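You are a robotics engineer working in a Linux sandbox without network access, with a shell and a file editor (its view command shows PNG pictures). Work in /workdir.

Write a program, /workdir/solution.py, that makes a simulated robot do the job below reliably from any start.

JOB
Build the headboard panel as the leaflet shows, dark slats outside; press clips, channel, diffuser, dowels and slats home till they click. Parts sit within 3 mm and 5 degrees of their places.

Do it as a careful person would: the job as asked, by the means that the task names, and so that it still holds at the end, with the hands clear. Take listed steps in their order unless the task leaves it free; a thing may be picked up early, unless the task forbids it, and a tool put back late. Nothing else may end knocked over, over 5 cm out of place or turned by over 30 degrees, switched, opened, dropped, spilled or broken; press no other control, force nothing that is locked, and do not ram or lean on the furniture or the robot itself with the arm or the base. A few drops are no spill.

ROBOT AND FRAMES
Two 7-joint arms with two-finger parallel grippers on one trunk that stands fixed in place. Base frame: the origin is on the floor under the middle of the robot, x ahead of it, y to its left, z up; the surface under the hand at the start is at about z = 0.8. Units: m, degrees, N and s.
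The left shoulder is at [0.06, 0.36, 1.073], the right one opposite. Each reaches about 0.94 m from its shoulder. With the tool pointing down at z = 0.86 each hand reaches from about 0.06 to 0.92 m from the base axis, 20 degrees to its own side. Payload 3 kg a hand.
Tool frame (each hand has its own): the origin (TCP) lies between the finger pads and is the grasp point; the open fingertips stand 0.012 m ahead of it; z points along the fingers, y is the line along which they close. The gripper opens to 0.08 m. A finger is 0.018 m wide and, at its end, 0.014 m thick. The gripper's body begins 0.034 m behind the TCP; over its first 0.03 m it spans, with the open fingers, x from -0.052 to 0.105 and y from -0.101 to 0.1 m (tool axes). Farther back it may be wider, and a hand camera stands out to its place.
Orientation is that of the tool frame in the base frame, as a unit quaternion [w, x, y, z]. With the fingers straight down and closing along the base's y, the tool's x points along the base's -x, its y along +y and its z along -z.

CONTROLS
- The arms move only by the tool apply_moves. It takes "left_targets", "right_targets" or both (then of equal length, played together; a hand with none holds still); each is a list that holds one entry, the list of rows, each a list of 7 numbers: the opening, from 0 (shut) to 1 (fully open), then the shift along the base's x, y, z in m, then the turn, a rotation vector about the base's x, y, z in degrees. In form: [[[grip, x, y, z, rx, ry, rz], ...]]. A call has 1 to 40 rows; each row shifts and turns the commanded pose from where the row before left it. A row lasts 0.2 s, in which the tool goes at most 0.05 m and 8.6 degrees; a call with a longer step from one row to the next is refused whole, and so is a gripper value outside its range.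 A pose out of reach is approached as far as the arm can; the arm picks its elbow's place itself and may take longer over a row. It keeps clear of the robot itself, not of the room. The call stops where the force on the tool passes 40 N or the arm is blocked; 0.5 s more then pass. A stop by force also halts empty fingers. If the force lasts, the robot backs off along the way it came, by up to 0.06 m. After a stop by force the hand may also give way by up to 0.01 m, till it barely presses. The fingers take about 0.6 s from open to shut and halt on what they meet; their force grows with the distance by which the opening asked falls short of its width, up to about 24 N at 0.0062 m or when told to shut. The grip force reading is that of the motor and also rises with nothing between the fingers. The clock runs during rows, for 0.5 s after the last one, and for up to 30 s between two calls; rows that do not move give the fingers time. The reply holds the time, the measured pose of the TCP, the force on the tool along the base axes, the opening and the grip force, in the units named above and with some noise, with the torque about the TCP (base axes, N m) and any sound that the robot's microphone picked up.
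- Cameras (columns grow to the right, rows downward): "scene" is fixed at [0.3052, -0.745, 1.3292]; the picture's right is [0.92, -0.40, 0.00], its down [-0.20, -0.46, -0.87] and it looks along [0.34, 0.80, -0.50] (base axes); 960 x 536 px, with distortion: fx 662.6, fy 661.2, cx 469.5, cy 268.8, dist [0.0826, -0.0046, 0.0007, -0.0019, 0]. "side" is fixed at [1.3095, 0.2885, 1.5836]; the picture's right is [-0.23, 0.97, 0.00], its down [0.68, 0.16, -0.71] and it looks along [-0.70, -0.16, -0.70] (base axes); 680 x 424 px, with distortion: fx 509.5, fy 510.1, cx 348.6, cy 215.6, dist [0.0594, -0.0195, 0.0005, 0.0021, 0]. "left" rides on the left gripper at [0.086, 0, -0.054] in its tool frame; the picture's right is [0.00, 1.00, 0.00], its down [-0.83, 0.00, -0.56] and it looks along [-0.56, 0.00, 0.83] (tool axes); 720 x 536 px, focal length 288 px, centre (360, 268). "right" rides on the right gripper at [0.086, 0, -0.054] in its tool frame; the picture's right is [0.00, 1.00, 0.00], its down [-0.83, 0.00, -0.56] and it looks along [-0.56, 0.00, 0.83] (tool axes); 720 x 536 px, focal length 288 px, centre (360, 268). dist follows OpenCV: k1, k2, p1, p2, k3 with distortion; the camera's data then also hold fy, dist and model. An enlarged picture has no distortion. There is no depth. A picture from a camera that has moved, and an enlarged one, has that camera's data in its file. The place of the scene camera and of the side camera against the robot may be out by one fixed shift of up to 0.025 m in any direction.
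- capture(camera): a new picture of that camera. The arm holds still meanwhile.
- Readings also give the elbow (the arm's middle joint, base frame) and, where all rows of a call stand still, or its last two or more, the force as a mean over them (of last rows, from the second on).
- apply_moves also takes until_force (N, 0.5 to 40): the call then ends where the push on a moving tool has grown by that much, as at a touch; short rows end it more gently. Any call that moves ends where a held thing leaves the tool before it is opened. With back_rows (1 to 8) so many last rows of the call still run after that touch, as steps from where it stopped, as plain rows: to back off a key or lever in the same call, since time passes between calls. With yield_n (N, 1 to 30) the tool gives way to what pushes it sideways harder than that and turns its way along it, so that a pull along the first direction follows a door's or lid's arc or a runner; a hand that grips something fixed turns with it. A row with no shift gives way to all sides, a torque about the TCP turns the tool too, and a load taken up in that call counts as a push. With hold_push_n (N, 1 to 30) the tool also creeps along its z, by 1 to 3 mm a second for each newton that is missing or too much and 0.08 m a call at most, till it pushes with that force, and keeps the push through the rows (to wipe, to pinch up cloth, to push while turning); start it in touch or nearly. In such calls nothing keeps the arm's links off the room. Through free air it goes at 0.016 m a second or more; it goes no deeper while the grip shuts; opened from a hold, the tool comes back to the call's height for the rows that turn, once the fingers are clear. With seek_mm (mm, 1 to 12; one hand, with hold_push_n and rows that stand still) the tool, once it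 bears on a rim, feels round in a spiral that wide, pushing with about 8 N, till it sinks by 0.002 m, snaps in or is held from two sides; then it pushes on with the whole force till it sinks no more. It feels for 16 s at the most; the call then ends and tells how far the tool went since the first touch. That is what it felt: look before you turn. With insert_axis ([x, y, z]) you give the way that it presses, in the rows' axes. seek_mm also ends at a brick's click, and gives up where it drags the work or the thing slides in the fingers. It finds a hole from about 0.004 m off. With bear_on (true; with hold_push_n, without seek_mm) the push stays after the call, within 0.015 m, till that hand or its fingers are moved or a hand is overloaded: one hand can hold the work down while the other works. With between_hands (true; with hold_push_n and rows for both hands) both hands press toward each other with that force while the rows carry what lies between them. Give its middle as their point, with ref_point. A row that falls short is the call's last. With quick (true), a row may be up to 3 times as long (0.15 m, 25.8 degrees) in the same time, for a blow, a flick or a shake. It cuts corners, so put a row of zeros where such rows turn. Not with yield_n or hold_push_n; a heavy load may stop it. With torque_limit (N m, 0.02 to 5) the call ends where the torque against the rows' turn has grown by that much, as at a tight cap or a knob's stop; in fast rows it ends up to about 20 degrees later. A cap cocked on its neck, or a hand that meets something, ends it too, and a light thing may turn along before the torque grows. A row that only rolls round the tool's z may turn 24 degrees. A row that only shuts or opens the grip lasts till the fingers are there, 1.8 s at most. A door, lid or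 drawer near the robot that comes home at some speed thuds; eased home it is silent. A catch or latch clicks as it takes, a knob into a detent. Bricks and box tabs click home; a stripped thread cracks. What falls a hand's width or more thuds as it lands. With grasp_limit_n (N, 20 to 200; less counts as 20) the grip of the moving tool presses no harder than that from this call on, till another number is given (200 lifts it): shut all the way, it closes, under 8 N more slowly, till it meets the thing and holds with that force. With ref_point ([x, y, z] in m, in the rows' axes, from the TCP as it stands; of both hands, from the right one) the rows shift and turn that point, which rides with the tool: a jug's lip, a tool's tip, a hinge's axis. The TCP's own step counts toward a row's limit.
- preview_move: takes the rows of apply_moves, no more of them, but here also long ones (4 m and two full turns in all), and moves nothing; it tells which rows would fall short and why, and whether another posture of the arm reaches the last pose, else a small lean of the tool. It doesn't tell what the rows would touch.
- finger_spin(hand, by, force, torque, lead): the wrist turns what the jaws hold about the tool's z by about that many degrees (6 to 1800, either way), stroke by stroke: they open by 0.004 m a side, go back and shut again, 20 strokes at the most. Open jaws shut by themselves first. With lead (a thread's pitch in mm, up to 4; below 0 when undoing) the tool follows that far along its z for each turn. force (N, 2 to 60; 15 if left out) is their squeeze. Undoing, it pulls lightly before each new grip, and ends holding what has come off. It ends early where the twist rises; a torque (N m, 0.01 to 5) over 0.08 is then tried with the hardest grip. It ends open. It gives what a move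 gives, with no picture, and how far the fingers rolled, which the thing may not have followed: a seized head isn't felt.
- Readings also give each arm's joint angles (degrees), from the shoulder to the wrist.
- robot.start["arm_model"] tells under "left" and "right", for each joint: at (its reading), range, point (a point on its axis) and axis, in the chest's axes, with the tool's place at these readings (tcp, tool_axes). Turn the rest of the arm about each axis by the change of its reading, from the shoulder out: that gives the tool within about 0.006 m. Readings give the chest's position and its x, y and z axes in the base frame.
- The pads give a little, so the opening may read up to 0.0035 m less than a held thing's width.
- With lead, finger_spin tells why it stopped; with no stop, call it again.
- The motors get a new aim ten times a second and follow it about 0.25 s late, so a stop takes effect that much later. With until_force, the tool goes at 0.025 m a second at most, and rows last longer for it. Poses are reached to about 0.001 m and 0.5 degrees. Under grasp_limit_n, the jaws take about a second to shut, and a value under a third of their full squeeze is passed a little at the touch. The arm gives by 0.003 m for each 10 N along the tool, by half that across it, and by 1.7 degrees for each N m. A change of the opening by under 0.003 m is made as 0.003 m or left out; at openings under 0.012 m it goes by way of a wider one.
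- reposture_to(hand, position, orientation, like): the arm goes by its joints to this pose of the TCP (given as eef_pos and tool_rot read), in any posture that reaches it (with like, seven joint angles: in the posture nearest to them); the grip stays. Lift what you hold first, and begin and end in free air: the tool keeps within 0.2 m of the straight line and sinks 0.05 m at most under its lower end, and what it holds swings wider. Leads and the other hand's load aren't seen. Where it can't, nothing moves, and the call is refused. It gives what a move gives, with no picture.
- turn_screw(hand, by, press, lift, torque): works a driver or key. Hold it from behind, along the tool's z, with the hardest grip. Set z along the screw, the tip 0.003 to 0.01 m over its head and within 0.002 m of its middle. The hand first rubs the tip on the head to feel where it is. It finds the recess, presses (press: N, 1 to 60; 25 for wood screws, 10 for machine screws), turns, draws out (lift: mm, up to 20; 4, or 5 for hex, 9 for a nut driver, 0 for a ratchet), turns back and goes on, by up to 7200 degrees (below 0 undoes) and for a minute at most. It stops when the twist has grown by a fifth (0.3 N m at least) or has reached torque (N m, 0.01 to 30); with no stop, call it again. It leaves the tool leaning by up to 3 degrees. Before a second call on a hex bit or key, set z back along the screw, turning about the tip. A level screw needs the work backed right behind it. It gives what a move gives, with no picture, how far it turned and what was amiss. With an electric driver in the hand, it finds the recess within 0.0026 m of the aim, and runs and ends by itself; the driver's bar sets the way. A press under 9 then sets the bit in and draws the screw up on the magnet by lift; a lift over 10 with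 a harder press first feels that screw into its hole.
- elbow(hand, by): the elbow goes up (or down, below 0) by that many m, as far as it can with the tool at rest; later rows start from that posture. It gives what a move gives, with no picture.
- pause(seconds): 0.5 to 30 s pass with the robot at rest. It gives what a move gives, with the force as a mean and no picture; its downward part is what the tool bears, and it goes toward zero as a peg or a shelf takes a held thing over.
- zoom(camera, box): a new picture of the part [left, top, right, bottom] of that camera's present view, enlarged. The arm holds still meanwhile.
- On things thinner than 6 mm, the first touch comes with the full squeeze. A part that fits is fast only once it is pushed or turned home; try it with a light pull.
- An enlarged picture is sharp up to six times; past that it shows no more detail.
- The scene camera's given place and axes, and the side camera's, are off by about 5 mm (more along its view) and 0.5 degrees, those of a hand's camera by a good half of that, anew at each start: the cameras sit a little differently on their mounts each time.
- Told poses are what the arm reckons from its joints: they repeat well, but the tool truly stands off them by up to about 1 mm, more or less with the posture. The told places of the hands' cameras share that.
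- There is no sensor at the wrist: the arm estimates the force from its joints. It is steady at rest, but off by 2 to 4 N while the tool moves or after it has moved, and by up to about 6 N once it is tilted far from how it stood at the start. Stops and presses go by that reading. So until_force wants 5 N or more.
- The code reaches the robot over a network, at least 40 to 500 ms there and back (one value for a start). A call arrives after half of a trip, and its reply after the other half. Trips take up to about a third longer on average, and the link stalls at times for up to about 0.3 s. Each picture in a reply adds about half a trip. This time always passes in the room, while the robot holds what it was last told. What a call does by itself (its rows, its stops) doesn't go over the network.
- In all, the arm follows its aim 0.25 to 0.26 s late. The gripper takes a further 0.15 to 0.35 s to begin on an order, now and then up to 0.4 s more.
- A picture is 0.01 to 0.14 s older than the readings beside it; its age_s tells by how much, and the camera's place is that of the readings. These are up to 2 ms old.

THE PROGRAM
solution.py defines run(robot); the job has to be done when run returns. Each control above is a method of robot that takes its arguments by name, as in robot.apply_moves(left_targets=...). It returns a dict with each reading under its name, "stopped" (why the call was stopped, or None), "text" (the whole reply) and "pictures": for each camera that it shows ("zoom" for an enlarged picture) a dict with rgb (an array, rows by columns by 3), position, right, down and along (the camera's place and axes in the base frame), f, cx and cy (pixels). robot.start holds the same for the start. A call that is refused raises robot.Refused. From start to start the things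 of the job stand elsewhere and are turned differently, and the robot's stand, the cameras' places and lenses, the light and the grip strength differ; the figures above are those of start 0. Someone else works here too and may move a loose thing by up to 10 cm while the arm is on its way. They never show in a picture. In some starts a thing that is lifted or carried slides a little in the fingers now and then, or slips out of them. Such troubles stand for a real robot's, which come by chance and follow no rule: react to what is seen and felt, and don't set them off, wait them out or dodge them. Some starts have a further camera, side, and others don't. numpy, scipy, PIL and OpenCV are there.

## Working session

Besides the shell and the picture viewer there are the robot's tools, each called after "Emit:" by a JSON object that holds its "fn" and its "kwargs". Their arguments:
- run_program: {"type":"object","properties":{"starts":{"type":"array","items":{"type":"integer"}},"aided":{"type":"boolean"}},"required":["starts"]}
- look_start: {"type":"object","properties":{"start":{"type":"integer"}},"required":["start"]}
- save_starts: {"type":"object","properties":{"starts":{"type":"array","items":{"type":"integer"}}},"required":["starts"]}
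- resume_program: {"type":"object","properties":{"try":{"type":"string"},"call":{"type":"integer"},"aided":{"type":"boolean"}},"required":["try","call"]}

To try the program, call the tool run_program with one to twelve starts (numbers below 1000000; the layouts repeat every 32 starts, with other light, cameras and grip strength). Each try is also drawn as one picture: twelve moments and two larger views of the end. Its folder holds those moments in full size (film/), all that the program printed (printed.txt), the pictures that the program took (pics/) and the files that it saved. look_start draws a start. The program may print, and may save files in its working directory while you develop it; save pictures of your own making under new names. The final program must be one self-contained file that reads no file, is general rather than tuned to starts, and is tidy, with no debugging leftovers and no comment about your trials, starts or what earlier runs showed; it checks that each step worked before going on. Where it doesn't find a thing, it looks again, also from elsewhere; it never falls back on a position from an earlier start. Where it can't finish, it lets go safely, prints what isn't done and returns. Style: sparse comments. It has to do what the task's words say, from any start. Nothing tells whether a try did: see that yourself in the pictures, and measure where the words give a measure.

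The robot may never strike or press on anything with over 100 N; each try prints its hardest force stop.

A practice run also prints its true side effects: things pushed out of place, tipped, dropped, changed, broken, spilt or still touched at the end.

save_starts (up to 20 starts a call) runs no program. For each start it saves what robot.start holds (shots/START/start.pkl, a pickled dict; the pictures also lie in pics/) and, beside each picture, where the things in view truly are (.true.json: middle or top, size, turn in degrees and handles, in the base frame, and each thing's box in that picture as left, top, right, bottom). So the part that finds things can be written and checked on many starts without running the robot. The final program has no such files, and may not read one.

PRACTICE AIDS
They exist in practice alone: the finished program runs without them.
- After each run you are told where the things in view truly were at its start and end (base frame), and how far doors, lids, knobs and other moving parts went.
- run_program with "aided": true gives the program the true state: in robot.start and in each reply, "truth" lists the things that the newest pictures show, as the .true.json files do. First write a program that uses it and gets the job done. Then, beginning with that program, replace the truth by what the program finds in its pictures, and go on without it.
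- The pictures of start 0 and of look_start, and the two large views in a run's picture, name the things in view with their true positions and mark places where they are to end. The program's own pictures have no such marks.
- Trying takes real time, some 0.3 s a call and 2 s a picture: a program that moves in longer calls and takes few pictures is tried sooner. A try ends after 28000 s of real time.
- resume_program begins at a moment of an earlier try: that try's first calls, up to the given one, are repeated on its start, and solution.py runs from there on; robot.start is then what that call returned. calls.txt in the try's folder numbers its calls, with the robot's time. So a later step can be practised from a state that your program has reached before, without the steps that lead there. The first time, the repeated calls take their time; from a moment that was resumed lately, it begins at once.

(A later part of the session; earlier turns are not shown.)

```bash
cd /workdir && cat src/d_board.py src/e_find.py src/f_job.py
```

```text
RINGS = MM * np.array([[x, y, 0] for x in (-60, 60) for y in (-104, -52, 52, 104)], float)

RING_EDGES = Shape("rings", (240, 250, 0), [], holes=[(x, y, 7.8, 0, 0) for x, y, _ in RINGS / MM])


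def ring_map(view, grid, step):
    radius = np.hypot(*np.mgrid[-12:13, -12:13]) * step
    size = int(10.5 * MM / step)
    template = (abs(radius - 6.7 * MM) < 1.2 * MM).astype(np.float32)[12 - size:13 + size, 12 - size:13 + size]
    uv = view.project(grid)[0]
    rgb = sample(view.smooth(0.7), uv) * view.inside(uv)[..., None]
    warm = np.pad(rgb[..., 0] - 0.6 * rgb[..., 2], size, mode="edge").astype(np.float32)
    return cv2.matchTemplate(warm, template, cv2.TM_CCOEFF_NORMED)


def find_board(view):
    """Rough pose of the board from the pattern of its eight ringed holes."""
    z, step = 0.827, 1.0 * MM
    grid = level_grid((0.25, -0.45), (0.95, 0.45), step, z)
    score = ring_map(view, grid, step)
    peaks = (score == ndi.maximum_filter(score, 15)) & (score > 0.45)
    spots = (grid[peaks] @ [1, 1j, 0])[np.argsort(-score[peaks])[:40]]
    pattern, best = RINGS @ [1, 1j, 0], (5, None, None)
    for a in spots:
        for b in spots:
            for i, j in ((0, 2), (1, 3), (4, 6), (5, 7)):
                scale = (b - a) / (pattern[j] - pattern[i])
                if 0.85 < abs(scale) < 1.15 and scale.real > 0:
                    gaps = abs(a + (pattern - pattern[i])[:, None] * scale - spots).min(1)
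                    votes = np.clip(1 - (gaps / (6 * MM)) ** 2, 0, 1).sum()
                    if votes > best[0]:
                        best = (votes, a - pattern[i] * scale, scale)
    if best[1] is None:
        return None
    _, middle, scale = best
    eye = view.camera.p
    return Pose(eye + (vec(middle.real, middle.imag, z) - eye) / abs(scale), rz(np.angle(scale, deg=True)))


def find_ring(view, guess, search=8 * MM):
    """Pixel of a ring's centre, from its outer edge, or None."""
    step, half = 0.9 * MM, search + 10 * MM
    if not view.inside(view.project(guess)[0]):
        return None
    grid = level_grid(guess - half, guess + half, step, guess[2])
    score = ring_map(view, grid, step) * (np.linalg.norm(grid - guess, axis=-1) < search)
    if score.max() < 0.5:
        return None
    centre = grid.reshape(-1, 3)[score.argmax()]
    angles = np.linspace(0, 2 * np.pi, 48, endpoint=False)
    out = np.stack([np.cos(angles), np.sin(angles), 0 * angles], -1)
    radii = np.arange(6.3, 10.0, 0.05) * MM
    terms = np.c_[out[:, :2], np.ones(48)]
    for _ in range(3):
        uv = view.project(centre + out[:, None] * radii[:, None])[0]
        if not view.inside(uv).all():
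            return None
        fall = -np.diff(ndi.gaussian_filter1d(sample(view.smooth(0.7), uv)[..., 0], 4, axis=1), axis=1)
        fall = np.maximum(fall - 0.5 * fall.max(1, keepdims=True), 0) + 1e-9
        edge = fall @ (radii[1:] + radii[:-1]) / 2 / fall.sum(1)
        fit = np.linalg.lstsq(terms, edge, rcond=None)[0]
        centre = centre + [fit[0], fit[1], 0]
    return view.project(centre)[0] if np.std(edge - terms @ fit) < 0.25 * MM else None


def finger_edges(opening):
    """Edges of the fingertips on their faces toward the camera, in the tool frame."""
    points, along = [], []
    for s in (-1, 1):
        for y in (9.25, 14.2):
            points += [(9, s * (opening / 2 / MM + y), z) for z in np.linspace(-4, 7, 8)]
            along += [(0, 0, 1)] * 8
        points += [(9, s * (opening / 2 / MM + y), 9.57) for y in np.linspace(10.2, 13, 8)]
        along += [(0, 1, 0)] * 8
    return MM * np.array(points), np.array(along, float)


def solve_mount(board, board_views, finger_views):
    """Camera mount and board pose that explain the rings and the fingertips in the pictures."""
    rings = []
    for view in board_views:
        found = [(ring, find_ring(view, board @ ring, 14 * MM)) for ring in RINGS]
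        found = [pair for pair in found if pair[1] is not None]
        if len(found) >= 4:
            rings.append((view, *map(np.array, zip(*found))))
    if len(rings) < 4:
        raise Trouble("the board's holes are not seen well enough")
    tips = []

    def errors(x):
        mount = Pose(LENS + x[:3] * MM, turn(x[3:6]) @ LENS_AXES)
        pose = Pose(board.p + x[6:9] * MM, turn(x[9:]) @ board.R)
        for view in board_views + finger_views:
            view.camera = view.tool @ mount
        out = []
        for view, points, pixels in rings:
            uv, depth = view.project(pose @ points)
            out.append(((uv - pixels) * depth[:, None] / view.f / MM).ravel())
        for view, points, pixels, normal, weight in tips:
            uv, depth = view.project(points)
            out.append(((uv - pixels) * normal).sum(1) * weight * depth / view.f / MM)
        return np.concatenate(out)

    x = least_squares(errors, np.zeros(12)).x
    for reach in (2.0, 1.0, 0.5):
        errors(x)
        tips = []
        for view in finger_views:
            points, along = finger_edges(view.opening)
            points = view.tool @ points
            tips.append((view, points, *seek_edges(view, points, along @ view.tool.R.T, reach * MM)))
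        x = least_squares(errors, x, loss="soft_l1", f_scale=0.2).x
    spread = np.median(abs(errors(x)))
    return (Pose(LENS + x[:3] * MM, turn(x[3:6]) @ LENS_AXES),
            Pose(board.p + x[6:9] * MM, rz(x[11]) @ board.R), spread)


MAT, TABLE = -18 * MM, -27 * MM
AREA = vec(-0.2, -0.66), vec(0.28, 0.70)


def mat_tone(views, board):
    """Colour of the mat, which serves as the camera's grey card."""
    grid = level_grid((-0.14, -0.42), (0.13, 0.42), 5 * MM, MAT).reshape(-1, 3)
    points = board @ grid[abs(grid[:, 1]) > 0.15]
    found = np.concatenate([tones(sample(v.smooth(0.7), v.project(points[in_sight(v, points)])[0])) for v in views])
    return np.median(found[found[:, 1] < np.percentile(found[:, 1], 40)], 0)


def plan_view(views, grid, layers):
    """Mean over the pictures of what layers(view, pixels) gives on a level grid; steep views count most."""
    total, weights = np.zeros(grid.shape, np.float32), np.full(grid.shape[:2], 1e-3, np.float32)
    coarse = grid[::8, ::8]
    for view in views:
        seen = in_sight(view, coarse.reshape(-1, 3)).reshape(coarse.shape[:2])
        seen = ndi.binary_erosion(seen, border_value=1) * unit(view.camera.p - coarse)[..., 2] ** 6
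        weight = np.kron(np.float32(seen), np.ones((8, 8), np.float32))[:len(grid), :grid.shape[1]]
        for box in ndi.find_objects(np.uint8(weight > 0)):
            total[box] += np.dstack(layers(view, view.project(grid[box])[0])) * weight[box][..., None]
            weights[box] += weight[box]
    return total / weights[..., None]


def outlines(maps, length, width, angles):
    """Places (row, column, angle) where a rectangle's edges and colour show, the best first."""
    rows, columns = np.nonzero(cv2.blur(maps[..., 2], (int(width),) * 2) > 0.25)
    if not len(rows):
        return []
    spots, found = np.c_[columns, rows].astype(float), []
    half_length, half_width = int(round(length / 2)), int(round(width / 2))
    for angle in angles:
        c, s = np.cos(np.radians(angle)), np.sin(np.radians(angle))
        axes = np.array([[s, c], [c, -s]])
        low, high = (spots @ axes.T).min(0) - width, (spots @ axes.T).max(0) + width
        a, b, colour = cv2.split(cv2.warpAffine(maps, np.c_[axes, -low], tuple(np.int32(high - low))))
        lengthwise = a * np.float32(c * c - s * s) - b * np.float32(2 * c * s)
        sides = cv2.blur(lengthwise, (2 * half_length + 1, 1))
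        ends = cv2.blur(-lengthwise, (1, 2 * half_width - 1))
        left, right = np.roll(sides, half_width, 0), np.roll(sides, -half_width, 0)
        score = np.minimum(left, right) + 0.3 * (left + right + np.roll(ends, half_length, 1) + np.roll(ends, -half_length, 1))
        score = (score + 0.5) * cv2.blur(colour, (2 * half_length - 1, 2 * half_width - 1))
        for v, u in np.argwhere((score == cv2.dilate(score, np.ones((2 * half_width + 1,) * 2))) & (score > 0.4)):
            found.append((score[v, u], *((vec(u, v) + low) @ axes)[::-1], angle))
    return sorted(found, reverse=True)


def colour_share(shape, pose, views, others, shade):
    top = {DOWEL: 0, CLIP: -6 * MM}.get(shape, shape.size[2] / 2)
    points = pose @ np.array([[x * shape.size[0], y * shape.size[1], top]
                              for x in np.linspace(-.42, .42, 12) for y in (-.25, .25)])
    found = np.concatenate([view.likeness(shape, view.project(points[in_sight(view, points, others)])[0], shade)
                            for view in views])
    return found.sum() / (len(found) + 1)


def proposals(shape, views, board, base, others):
    """Poses where the part may lie on this level, the likeliest first."""
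    step, turn_step = (1.25 * MM, 15) if shape.rod else (2 * MM, 3)
    grid = board @ level_grid(*AREA, step, base + shape.size[2] * (0.6 if shape.rod else 1))
    maps = plan_view(views, grid, lambda v, uv: [*edge_field(sample(v.smooth(1), uv), 0.15), v.likeness(shape, uv)])
    for thing in others:
        maps[..., 2][thing.covers(grid)] = 0
    poses = []
    for score, row, column, angle in outlines(maps, *shape.size[:2] / step, range(0, 180, turn_step)):
        pose = board @ Pose([*(AREA[0] + step * vec(row, column)), base + shape.size[2] / 2], rz(angle))
        if all(np.linalg.norm((pose.p - p.p) @ p.R / shape.size) > 0.4 or abs(wrap(pose.yaw - p.yaw, 180)) > 3 * turn_step
               for p in poses):
            poses.append(pose)
        if len(poses) > 30:
            break
    return poses


def clip_proposals(views, board, base, others):
    """Small grey things with edges in all directions."""
    def layers(view, uv):
        a, b = edge_field(view.smooth(1), 0.15)
        return cv2.split(sample(np.dstack([a, b, np.hypot(a, b)]), uv) * view.likeness(CLIP, uv)[..., None].astype(np.float32))

    grid = board @ level_grid(AREA[0], (0.17, AREA[1][1]), 1.5 * MM, base + 8 * MM)
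    maps = plan_view(views, grid, layers)
    for thing in others:
        maps[thing.covers(grid, 2 * MM)] = 0
    a, b, strength = cv2.split(cv2.GaussianBlur(maps, (0, 0), 5))
    score = strength - np.hypot(a, b)
    peaks = (score == ndi.maximum_filter(score, 15)) & (score > 0.25)
    return [Pose(p, board.R) for p in grid[peaks][np.argsort(-score[peaks])]]


def near(things, pose, distance):
    return [t for t in things if t.covers(pose.p, distance) or t.shape.name == "table"]


def best_views(shape, pose, views, others, count=4):
    points = pose @ (shape.corners * [0.9, 0.5, 0] + UP * shape.size[2] * 0.3)
    worth = [in_sight(v, points, others).mean() * unit(v.camera.p - pose.p)[2] ** 2 for v in views]
    return [views[k] for k in np.argsort(worth)[::-1][:count] if worth[k] > 0.25 * max(worth)]


def scan(shape, poses, shifts, views, blur, others=(), count=1):
    """The best of all poses and shifts; at most one for each pose."""
    scores = np.array([support(shape, pose, views, blur, shifts, others) for pose in poses])
    return [poses[k].moved(shifts[scores[k].argmax()]) for k in np.argsort(-scores.max(1))[:count]]


def merit(shape, pose, views, others, blur, shade=0.3):
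    return support(shape, pose, views, blur, others=others)[0] * min(colour_share(shape, pose, views, others, shade) / 0.65, 1)


def clip_poses(p):
    """A clip at this place in all the ways in which it may rest."""
    rests = [rz(yaw) @ R for R, span in ((rx(0), 180), (rx(180), 180), (ry(90), 360), (rx(90), 360)) for yaw in range(0, span, 15)]
    return [Pose(p, R) for R in rests + [ry(tilt) @ R for tilt in (-55, -38, -20, 30) for R in rests[:12]]]


def best_fit(shape, fits, views, others, blur):
    """The fit that the pictures bear out best, with its merit; lying flat is preferred where it suits them too."""
    pose, worth = max(((p, merit(shape, p, views, others, blur)) for p in fits), key=lambda pair: pair[1])
    floor = max(t.top for t in others if t.shape.name == "table" or t.shape.name in ("board", "mat") and t.covers(pose.p))
    flat = Pose([*pose.p[:2], floor + shape.size[2] / 2], rz(pose.yaw))
    if abs(flat.p[2] - pose.p[2]) < 4 * MM and (abs(pose.R[2, 0]) < 0.2 if shape.rod else pose.R[2, 2] > 0.96):
        flat = fit_pose(shape, flat, views, (2, 1, 0.6), (3, 3, 0.03, 0.01, 0.01, 3), others)[0]
        flat_worth = merit(shape, flat, views, others, blur)
        if flat_worth > worth - 0.04:
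            return flat, max(worth, flat_worth)
    return pose, worth


def refine(shape, pose, views, others):
    """The pose fitted to the survey's pictures, and how well they bear it out."""
    others = near(others, pose, shape.size[0] / 2 + 0.03)
    views = best_views(shape, pose, views, others)
    if len(views) < 2:
        return pose, 0.0
    if shape is CLIP:
        tries = scan(CLIP, clip_poses(pose.p), MM * lattice(steps(12, 2), steps(12, 2), (-9, -4.5, 0)), views, 1.2 * MM, count=6)
    else:
        tries = [Pose(pose.p, rz(angle) @ pose.R) for angle in steps(1, 1) * (5 if shape.rod else 1.2)]
        tries = scan(shape, tries, MM * lattice(steps(6, 2), steps(3, 1.5), steps(6, 2)) @ pose.R.T, views, 1.5 * MM, others)
    slack = {DOWEL: (5, 5, 5, 0.01, 15, 10), CLIP: (3, 3, 3, 8, 8, 8)}.get(shape, (5, 5, 5, 4, 4, 3))
    return best_fit(shape, [fit_pose(shape, p, views, (3, 1.5, 1), slack, others)[0] for p in tries], views, others, MM)


def refine_close(shape, pose, views, others):
    """The pose fitted to close pictures, and how well they bear it out."""
    slack = {DOWEL: (5, 5, 5, 0.01, 15, 10), CLIP: (3, 3, 3, 8, 8, 8)}.get(shape, (5, 5, 5, 8, 4, 3))
    rolls = (0,) if shape.rod else steps(8, 8)
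    tries = [pose @ Pose([0, 0, 0], rx(roll) @ rz(yaw)) for roll in rolls for yaw in steps(1, 1) * (1 if shape.size[0] > 0.1 else 8)]
    tries = [pose] + scan(shape, tries, MM * lattice(steps(8, 1.3), steps(6, 1.3), steps(6, 1.3)) @ pose.R.T, views, MM, others, 2)
    if shape is CLIP:
        tries += scan(CLIP, clip_poses(pose.p), MM * lattice(steps(12, 1.5), steps(12, 1.5), steps(4, 2)), views, 1.2 * MM, count=8)
    return best_fit(shape, [fit_pose(shape, p, views, (2.5, 1.2, 0.6), slack, others)[0] for p in tries], views, others, 0.4 * MM)


def refine_held(shape, held, view):
    """The part's pose between the pads, where it may have slid or pivoted, and how well the picture bears it out."""
    long = shape.size[0] > 0.1
    shifts = MM * lattice(steps(45 if long else 9, 1), (0,), steps(8, 1)) @ view.tool.R.T
    pivots = [view.tool @ Pose([0, 0, 0], ry(angle)) @ held for angle in (steps(12, 1.5) if long else steps(24, 6))]
    slack = (3, 0.5, 3, 0.01, 4, 0.5) if shape.rod else (3, 0.5, 2, 0.7, 3, 0.5)
    tries = [view.tool @ held] + scan(shape, pivots, shifts, [view], 0.7 * MM, count=2)
    fits = [fit_pose(shape, p, [view], (1.5, 0.8, 0.5), slack)[0] for p in tries]
    merits = [support(shape, p, [view], 0.35 * MM)[0] for p in fits]
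    best = np.argmax(merits + vec(0.03, 0, 0))
    return view.tool.inv() @ fits[best], merits[best]


def refine_placed(shape, home, view, others):
    """The pose of a part that should be in its home, and how well the picture bears it out."""
    shifts = MM * lattice(steps(6 if shape is BAR else 1, 1), (0,), np.arange(0, 10))
    slack = (4, 0.5, 0.5, 0.01, 2, 2) if shape.rod else (2 if shape.size[0] > 0.1 else 0.5, 0.5, 4, 1, 2, 0.5)
    tries = [home] + scan(shape, [home], shifts, [view], 0.5 * MM, others)
    fits = [fit_pose(shape, p, [view], (1.5, 0.8), slack, others)[0] for p in tries]
    merits = [merit(shape, p, [view], others, 0.4 * MM, 1.2) for p in fits]
    best = np.argmax(merits + vec(0.03, 0))
    return fits[best], merits[best]


def find_loose(views, board, fixed, wanted):
    """The loose things in the survey's pictures; wanted tells how many of each shape there should be."""
    things = []
    for shape in (RACK, RAIL, PALE, DARK, BAR, DIFFUSER, DOWEL, CHANNEL, CLIP):
        found = []
        for base in (MAT, TABLE, 0.0, 0.02):
            if sum(worth > 0.72 for _, worth in found) >= wanted[shape]:
                break
            floor = board.p[2] + (min(base, MAT) if shape.rod else base) + 3 * MM
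            above = [t for t in fixed + things if t.top > floor and t.shape.name not in ("mat", "board" if base >= 0 else "")]
            guesses = (clip_proposals(views, board, base, above) if shape is CLIP
                       else proposals(shape, views, board, base, above))[:wanted[shape] + 4]
            if shape is DOWEL and base == MAT:
                guesses += [t.pose @ Pose([x, 0, 10 * MM], ry(90)) for t in things if t.shape is RACK for x in RACK.holes[:, 0]]
            for guess in guesses:
                if sum(worth > 0.78 for _, worth in found) < wanted[shape]:
                    found = distinct(shape, found + [refine(shape, guess, views, fixed + things)], fixed + things)
        things += [Thing(shape, pose, worth) for pose, worth in found[:wanted[shape]]]
    return things


def distinct(shape, found, others):
    """The good finds, without those that share their room with a better one."""
    kept = []
    for pose, worth in sorted(found, key=lambda pair: -pair[1]):
        core = pose @ (np.linspace(-0.4, 0.4, 9)[:, None] * vec(shape.size[0], 0, 0))
        rivals = others + [Thing(shape, p) for p, _ in kept]
        if worth > 0.62 and all(np.mean(t.distance(core) < 2 * MM) < 0.35 for t in rivals):
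            kept.append((pose, worth))
    return kept


def fixtures():
    """The board with its pins and studs, the jig's corners, the mat and the table."""
    boxes = [("board", 0, 0, -9, 240, 250, 18), ("mat", -5, 0, -22.5, 290, 850, 9), ("table", 400, 0, -77, 1200, 2400, 100)]
    for x, y in lattice((-1, 1), (-1, 1)):
        boxes += [("jig", 111 * x, 131 * y, -15, 40, 10, 6), ("jig", 126 * x, 111 * y, -15, 10, 30, 6),
                  ("pin", 108 * x, 78 * y, 8, 6, 6, 16)]
    boxes += [("stud", x, 0, 2, 6, 6, 4) for x in (-55, 55)]
    return [Thing(Shape(name, box[3:]), Pose(MM * vec(*box[:3]))) for name, *box in boxes]


def calibrate(hand):
    """Finds the board with this hand and measures how its camera truly sits."""
    s, board = hand.side, None
    for x, y in ((0.48, 0.06), (0.56, 0.12), (0.42, 0.0), (0.58, 0.0)):
        hand.go(downward((x, s * y, 1.10)))
        board = find_board(hand.look())
        if board is not None:
            break
    else:
        raise Trouble("the board is not found")
    views, tips = [], []
    for shift, yaw, tilt in (((-.03, 0, .17), 0, 0), ((0, s * .03, .15), -s * 70, 0), ((-.03, s * .03, .15), s * 50, 0),
                             ((-.05, s * .04, .13), 0, -22), ((-.06, s * .05, .14), 0, 15), ((-.05, s * .04, .10), 0, 0)):
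        hand.go(hand.within_reach(downward(board.p + shift, yaw, tilt)))
        views.append(hand.look(board @ RINGS, 0.025))
    for opening in (0.03, 0.07):
        hand.set_opening(opening)
        hand.wait()
        tips.append(hand.look(hand.pose @ finger_edges(opening)[0], 0.012))
    hand.set_opening(0.08)
    hand.mount, hand.board, spread = solve_mount(board, views, tips)
    log("calib", hand.name, show(hand.board), "%.2f" % spread)  # DEV
    if spread > 0.3:
        raise Trouble("the %s camera cannot be calibrated" % hand.name)
```

```bash
cd /workdir && cat src/g_plan.py spy.py rv.py ed.py dev.py
```

```text
# In mm: depths of grip, the grip's place along the part, and the heights over its home at which it is
# still free and at which it has surely entered.
Fitting = namedtuple("Fitting", "bites offset free entered clicks")
FITTINGS = {RAIL: Fitting((15, 11, 7), 0, 16, 12, False),
            CLIP: Fitting((12, 9), 0, 5, 2.5, True),
            CHANNEL: Fitting((11, 8, 5.5), 15, 18, 8, True),
            BAR: Fitting((5,), 15, 4, 1.6, False),
            DIFFUSER: Fitting((8, 5.5), 15, 6, 2.5, True),
            DOWEL: Fitting((12,), 0, 12, 8.5, True),
            PALE: Fitting((11, 8, 5.5), 0, 22, 16, True),
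            DARK: Fitting((11, 8, 5.5), 0, 22, 16, True)}
STEPS = [(RAIL, [Pose(MM * vec(x, 0, 11), rz(90)) for x in (108, -108)]),
         (CLIP, [Pose(MM * vec(x, 0, 8)) for x in (55, -55)]),
         (CHANNEL, [Pose(11.5 * MM * UP)]),
         (BAR, [Pose(10 * MM * UP)]),
         (DIFFUSER, [Pose(22.5 * MM * UP)]),
         (DOWEL, [Pose(ring + 3 * MM * UP, ry(90)) for ring in RINGS]),
         (PALE, [Pose(MM * vec(0, y, 9)) for y in (-52, 52)]),
         (DARK, [Pose(MM * vec(0, y, 9)) for y in (-104, 104)])]
FIXTURES = fixtures()
KEEP_OUT = [Thing(Shape("tools", (300, 700, 70)), Pose(MM * vec(330, -500, 8))),
            Thing(Shape("leaflet", (100, 540, 300)), Pose(MM * vec(305, 110, 78), ry(30)))]
SAFE, RIM = 58 * MM, 19 * MM
FINGER = MM * np.array([(x, y, z) for x in np.linspace(-9, 9, 7) for y, z in (
    *((y, 12.4) for y in np.linspace(0, 14.2, 6)), *lattice((0, 7, 14.2), (8.5, 4.5, 0.5)),
    (9, -5.6), (18, -5.6), (23, -9.6), (28, -13.6), (36, -21))])
GRIPPER_BODY = MM * np.r_[lattice((-52, 0, 40), (-101, -50, 0, 50, 101), (-34,)), lattice((80, 105), (-25, 25), (-44,))]
DOWEL_ALONG = Pose((TIP + 3 * MM) * UP, ry(-90))

# Width: what the pads hold; span: what they have to pass; ready: the part can be fitted from this grip.
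Grip = namedtuple("Grip", "tool width span liking ready opening margin", defaults=(0.0, 0.0))


def room(points, obstacles):
    """Least distance from the obstacles for each set of points."""
    middle = points.reshape(-1, 3).mean(0)
    radius = np.linalg.norm(points - middle, axis=-1).max() + 0.01
    gaps = [t.distance(points).min(-1) for t in obstacles if t.distance(middle) < radius]
    return np.min(gaps + [np.full(points.shape[:-2], 0.01)], 0)


def fingers(opening):
    return np.stack([(FINGER + [0, opening / 2, 0]) * [1, side, 1] for side in (-1, 1)])


def leeway(points, obstacles):
    """Room beside the points; the surface under them may be nearer."""
    below, beside = room(points, obstacles), room(points + 4 * MM * UP, obstacles)
    return np.where(below > 0.6 * MM, np.minimum(beside, below + 2.5 * MM), -1.0)


def frame(x, y):
    y = unit(y - x * (x @ y))
    return np.c_[x, y, np.cross(x, y)]


def level_frame(axis):
    """A frame with x along the axis and y level."""
    return frame(axis, np.cross(UP, axis) + [0, 1e-6, 0])


def stands(thing):
    return thing.shape.rod and abs(thing.pose.R[2, 0]) > 0.85


def tilt_of(tool):
    return np.degrees(np.arcsin(tool.R[2, 0]))


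def levelling_tilt(shape, held):
    """The tool's tilt at which the held part is level, or a dowel upright."""
    x, _, z = held.R[:, 0] if shape.rod else -held.R[:, 2]
    angle = np.degrees(np.arctan2(-x, z))
    if not shape.rod:
        return angle
    if abs(held.R[1, 0]) > 0.7:
        return 0.0
    return wrap(angle, 180) if abs(wrap(angle, 180)) < 30 else wrap(angle - 90, 180)


def bar_grips(thing):
    shape, fitting, pose = thing.shape, FITTINGS[thing.shape], thing.pose
    if pose.R[2, 2] < 0.8:
        return
    for R, dislike in ((pose.R, 0), (level_frame(pose.R[:, 0]), 1))[:1 + (abs(pose.R[2, 1]) > 0.1)]:
        span = abs(R[:, 1] @ pose.R) @ shape.size
        for flip, (k, bite), shift, tilt in product((0, 180), enumerate(fitting.bites), steps(75, 15), (0, -15)[:1 + (shape is RAIL)]):
            offset = fitting.offset + shift
            local = Pose(vec(-offset * MM, 0, shape.size[2] / 2 + TIP - bite * MM), ry(tilt) @ DOWN)
            if abs(offset) <= 60:
                yield Grip(Pose(pose.p, R @ rz(flip)) @ local, shape.size[1], span, -dislike - k - abs(shift) / 20 + tilt / 12,
                           abs(offset) <= (60 if shape is RAIL else 30))


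def clip_grips(thing):
    pose = thing.pose
    axis = 1 if abs(pose.R[2, 1]) < 0.7 else 0
    for sign, level, tilt, depth in product((1, -1), (True, False), (None, 0, -15, 15), (4, 1.5, -1)):
        y = sign * unit(pose.R[:, axis] * [1, 1, 0 if level else 1])
        z = -pose.R[:, 2] if tilt is None else turn(tilt * y) @ -UP
        R = np.roll(frame(y, z), 1, 1)
        tool = Pose(pose.p - R[:, 2] * (TIP - depth * MM), R)
        if R[2, 2] > -0.8 or tilt_of(tool) < -20 or abs(y[2]) > 0.35:
            continue
        lean = levelling_tilt(CLIP, tool.inv() @ pose)
        ready = axis == 1 and abs(lean) < 5 and depth > 0
        left = abs(lean - np.clip(lean, -20, 33))
        yield Grip(tool, CLIP.size[axis], abs(y @ pose.R) @ CLIP.size, depth / 2 - 2 - left / 8 - abs(lean) / 20, ready)


def dowel_grips(thing):
    p, axis = thing.pose.p, thing.pose.R[:, 0]
    if stands(thing):
        for roll in range(0, 360, 30):
            R = level_frame(-axis * np.sign(axis[2])) @ rx(roll)
            yield Grip(Pose(p, R) @ DOWEL_ALONG.inv(), 10 * MM, 10 * MM, 3, True)
        return
    for sign, share in product((1, -1), (1, 0.5, 0)[:1 if abs(axis[2]) < 0.05 else 3]):
        base = Pose(p, level_frame(sign * unit(axis * [1, 1, share])))
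        aligned = (1 - share) * abs(axis[2]) < 0.06
        for offset, depth, swivel in product((12, 14, 10, 17, 5, 0), (3.5, 2), (0, 15, -15, 30, -30)):
            tool = base @ Pose(vec(-offset * MM, 0, TIP - depth * MM - (1 - share) * sign * axis[2] * offset * MM), rz(swivel) @ DOWN)
            span = 10 * MM / np.cos(np.radians(swivel)) + 18 * MM * abs(np.tan(np.radians(swivel)))
            yield Grip(tool, 10 * MM, span, depth - 3.5 - abs(offset - 12) / 5 - abs(swivel) / 10,
                       aligned and 10 <= offset <= 14 and abs(swivel) <= 15)
        for offset, depth in product((0, 3, -3, 6, -6), (3.5, 1, -1.5)):
            tool = base @ Pose([0, 0, 0], rz(90)) @ Pose(vec(offset * MM, 0, TIP - depth * MM), DOWN)
            if aligned:
                yield Grip(tool, 30 * MM, 30 * MM, depth / 2 - 2 - abs(offset) / 4, False)


def free_grips(thing, obstacles):
    """The ways to take the thing that leave the fingers room, each with its opening."""
    maker = {DOWEL: dowel_grips, CLIP: clip_grips}.get(thing.shape, bar_grips)
    grips = [g for g in maker(thing) if -22 < tilt_of(g.tool) < 35]
    if not grips:
        return []
    gaps = MM * vec(5, 3.5, 2.2, 1.3)
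    points = np.array([[g.tool @ fingers(g.span + 2 * gap) for gap in gaps] for g in grips])
    margins = np.minimum(leeway(points, obstacles), gaps[:, None])
    body = room(np.array([g.tool @ GRIPPER_BODY for g in grips]), obstacles)
    free = []
    for grip, margin, clear in zip(grips, margins, body):
        near_gap, far_gap = gaps[margin.argmax(0)]
        least = margin.max(0).min()
        if least > MM and clear > 4 * MM:
            free.append(grip._replace(tool=grip.tool @ Pose([0, (far_gap - near_gap) / 2, 0]), margin=least,
                                      opening=grip.span + near_gap + far_gap, liking=grip.liking + 2 * min(least / MM, 3.5)))
    return free


def squared(shape, held):
    """The part's pose in the hand once the pads have centred it and turned it square."""
    if shape.rod:
        axis = held.R[:, 0]
        if abs(axis[1]) > 0.8:
            return Pose(held.p * [1, 0, 1], rz(90))
        sign = np.sign(axis[2] if abs(axis[2]) > 0.7 else axis[0])
        return Pose(held.p * [1, 0, 1], frame(unit(sign * axis * [1, 0, 1]), vec(0, 1, 0)))
    axis = held.R[:, abs(held.R[1]).argmax()]
    swing = np.cross(axis * np.sign(axis[1]), [0, 1, 0])
    R = turn(unit(swing) * np.degrees(np.arcsin(np.linalg.norm(swing)))) @ held.R
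    return Pose(held.p * [1, 0, 1], R)


def ways_home(hand, shape, held, homes, obstacles):
    """The homes that the hand can bring the held part to, each with the part's and the tool's pose there."""
    turns = [rx(a) for a in range(0, 360, 45)] if shape.rod else [rz(0), rz(180)]
    ways = []
    for home, R in product(homes, turns):
        part = home @ Pose([0, 0, 0], R)
        tool = hand.board @ part @ held.inv()
        if hand.reaches(tool, 0.706) and -20 < tilt_of(tool) < 30:
            if shape is BAR or room(tool @ fingers(shape.size[1] + 5 * MM), obstacles).min() > 0.5 * MM:
                facing = abs(wrap(hand.yaw_for(tool) + (90 * hand.side if shape is RAIL else 0)))
                ways.append((facing / 90 + 100 * max(hand.stretch(tool) - 0.69, 0), home, part))
    return [way[1:] for way in sorted(ways, key=lambda way: way[0])]




import pickle, os, time, traceback, glob
np.set_printoptions(suppress=True, precision=1, linewidth=200)
LOG = None
CALLS = [0]
META = []
def log(*a):
    global LOG
    if LOG is None: LOG = open('log.txt', 'w', buffering=1)
    print('%4d' % CALLS[0], *a, file=LOG)
def show(p): return '%s yaw %.1f rv %s' % (np.round(p.p * 1e3, 1), p.yaw, np.round(rotvec(rz(-p.yaw) @ p.R)[:2], 1))
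def seen(h, v):
    with open('views.pkl', 'ab') as f:
        pickle.dump(dict(call=CALLS[0], hand=h.name, f=v.f, cx=v.centre[0] + .5, cy=v.centre[1] + .5, tp=v.tool.p, tR=v.tool.R, op=v.opening, mp=h.mount.p, mR=h.mount.R, neutral=h.neutral,
                         board=None if h.board is None else (h.board.p, h.board.R), load=None if h.load is None else (h.load.shape.name, h.load.pose.p, h.load.pose.R)), f)
class Spy:
    def __init__(s, robot):
        s.r = robot; s.Refused = robot.Refused; s.start = robot.start; s.f = open('trace.txt', 'w', buffering=1)
        if 'arm_model' not in s.start: s.start['arm_model'] = pickle.load(open('/workdir/shots/2/start.pkl', 'rb'))['arm_model']
    def __getattr__(s, n):
        def call(**k):
            try: r = getattr(s.r, n)(**k)
            except s.Refused as e:
                print(CALLS[0], n, 'REFUSED', e, file=s.f); raise
            CALLS[0] += 1
            if n not in ('capture', 'zoom'):
                h = k.get('hand') or ('left' if 'left_targets' in k else 'right')
                who = '/'.join(f.name for f in traceback.extract_stack()[-5:-1])
                extra = [l for l in r['text'].split('\n') if not l.startswith(('left', 'right', 'chest', 'clock', 'stops so'))]
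                print(CALLS[0], 't%.0f cpu%.0f' % (r['clock'], time.process_time()), who, h[0], np.array(r[h + '_eef_pos']) * 1e3, 'F', np.array(r[h + '_wrist_force']), 'w%.1f' % (r[h + '_gripper_width'] * 1e3),
                      np.round(r[h + '_joint angles'], 2 if 'settle' in who else 0).tolist(), {a: b for a, b in k.items() if a in ('until_force', 'hold_push_n', 'seek_mm')} or '', extra or '', file=s.f)
            return r
        return call
NAMES = {s.name: s for s in (RACK, RAIL, PALE, DARK, BAR, DIFFUSER, CHANNEL, DOWEL, CLIP)}
def _t(ts): return [(t.shape.name, t.pose.p, t.pose.R, t.worth) for t in ts]
_advance = Job.advance
def advance(job, shape, homes):
    pickle.dump(dict(call=CALLS[0], loose=_t(job.loose), placed=_t(job.placed), wanted={s.name: n for s, n in job.wanted.items()}, board=(job.board.p, job.board.R),
                     hands=[(h.mount.p, h.mount.R, h.board.p, h.board.R, h.neutral, h.grip, h.aim.p, h.aim.R) for h in job.hands]), open('state_%04d.pkl' % CALLS[0], 'wb'))
    log('--- advance', shape.name, len(homes), 'cpu %.0f' % time.process_time())
    return _advance(job, shape, homes)
Job.advance = advance
def load_state(job, f):
    S = pickle.load(open(f, 'rb')); T = lambda l: [Thing(NAMES[n], Pose(p, R), w) for n, p, R, w in l]
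    job.loose, job.placed, job.wanted, job.board = T(S['loose']), T(S['placed']), {NAMES[n]: c for n, c in S['wanted'].items()}, Pose(*S['board'])
    for h, c in zip(job.hands, S['hands']):
        h.mount, h.board, h.neutral, h.grip, h.aim = Pose(*c[:2]), Pose(*c[2:4]), c[4], c[5], Pose(*c[6:])
    return S
def restore(job):
    if job.robot.start['clock'] < .5: return False
    CALLS[0] = load_state(job, open('/workdir/resume.txt').read().strip())['call']
    return True
TROUBLES = [0]
def give_up(limit=4):
    TROUBLES[0] += 1
    if TROUBLES[0] >= limit: raise Trouble('DEV LIMIT')
from dev import *
from PIL import Image
def rundir(r):
    return r if '/' in r else sorted(glob.glob('/workdir/runs/*'+r))[-1]
def metas(r):
    out=[]
    with open(rundir(r)+'/views.pkl','rb') as f:
        while True:
            try: out.append(pickle.load(f))
            except EOFError: break
    fs=sorted((f for f in glob.glob(rundir(r)+'/pics/*.png') if not os.path.basename(f).startswith('000_')),key=lambda f:int(os.path.basename(f).split('_')[0]))
    for d,f in zip(out[::-1],fs[::-1]): d['file']=f
    return out
def getview(r,d,off=0):
    d=dict(d); d['rgb']=np.array(Image.open(d['file']).convert('RGB'))
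    v=unpack(d); v.neutral=d['neutral']; v.call=d['call']
    v.board=None if d['board'] is None else Pose(*d['board'])
    v.load=None if d['load'] is None else Thing(NAMES[d['load'][0]],Pose(*d['load'][1:]))
    return v
def views(r,a,b=None,off=0):
    return [getview(r,d,off) for d in metas(r) if a<=d['call']<=(b or a)]
def save(ims,cols=2,name='m.png',w=720):
    ims=[cv2.resize(i,(w,int(w*i.shape[0]/i.shape[1])),interpolation=cv2.INTER_AREA) for i in ims]
    while len(ims)%cols: ims.append(ims[0]*0)
    Image.fromarray(np.vstack([np.hstack(ims[i:i+cols]) for i in range(0,len(ims),cols)])).save('/workdir/'+name)
def logpose(r,call,word='inspect'):
    line=[l for l in open(rundir(r)+'/log.txt') if l.startswith('%4d %s'%(call,word))][0]
    p=vec(*map(float,line.split('[')[1].split(']')[0].split()))*MM; yaw=float(line.split('yaw')[1].split()[0]); rv_=[float(x) for x in line.split('[')[2].split(']')[0].split()]
    return Pose(p,rz(yaw)@turn(rv_+[0]))
class FakeRobot:
    Refused=KeyError
    def __init__(s): s.start=pickle.load(open('/workdir/shots/2/start.pkl','rb'))
def offjob(r,call):
    job=Job(FakeRobot()); load_state(job,rundir(r)+'/state_%04d.pkl'%call)
    for h in job.hands: h.pose=h.aim
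    return job
def openhomes(job,shape):
    return [h for s,hs in STEPS if s is shape for h in hs if not any(np.allclose(t.pose.p,h.p) for t in job.placed)]
def sub(f,a,b):
    f='/workdir/src/'+f+'.py' if '.' not in f else f
    s=open(f).read(); assert s.count(a)==1,(f,a,s.count(a)); open(f,'w').write(s.replace(a,b))
import pickle,glob,json,sys
import numpy as np
src=''.join(open(f).read() for f in sorted(glob.glob('/workdir/src/[a-y]_*.py')))
src+=open('/workdir/spy.py').read()
exec(compile(src,'/workdir/solution.py','exec'),globals())
log=print
from montage import montage
np.set_printoptions(precision=2,suppress=True,linewidth=170)
class H0:
    def __init__(s,w,m,n=0): s.width=w; s.mount=m; s.neutral=n
def unpack(d,mount=None):
    v=View(d,Pose(d['tp'],d['tR']),H0(d['op'],mount or (Pose(d['mp'],d['mR']) if 'mp' in d else Pose(LENS,LENS_AXES)))); v.d=d; return v
def truth(s):
    T={}
    for f in glob.glob(f'/workdir/shots/{s}/pics/*.true.json'):
        for t in json.load(open(f))['things']: T[(t['name'],tuple(t['centre']))]=t
    return list(T.values())
def overlay(v,items,r=1):
    im=v.rgb.copy()
    for sh,p in items:
        P,T=visible_edges(sh,p,v)
        for u in v.project(P)[0]: cv2.circle(im,(int(round(u[0]*4)),int(round(u[1]*4))),r*4+2,(255,0,255),-1,cv2.LINE_AA,2)
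    return im
def told_view(png,mount,w=.08):
    from PIL import Image
    j=json.load(open(png[:-3]+'json')); j['rgb']=np.array(Image.open(png).convert('RGB'))
    R=Rotation.from_matrix(np.array([j['right'],j['down'],j['along']]).T@LENS_AXES.T).as_matrix()
    return View(j,Pose(j['position']-R@LENS,R),H0(w,mount))
def show(p): return '%s yaw %.1f rv %s'%(np.round(p.p*1e3,1),p.yaw,np.round(rotvec(rz(-p.yaw)@p.R)[:2],1))
```

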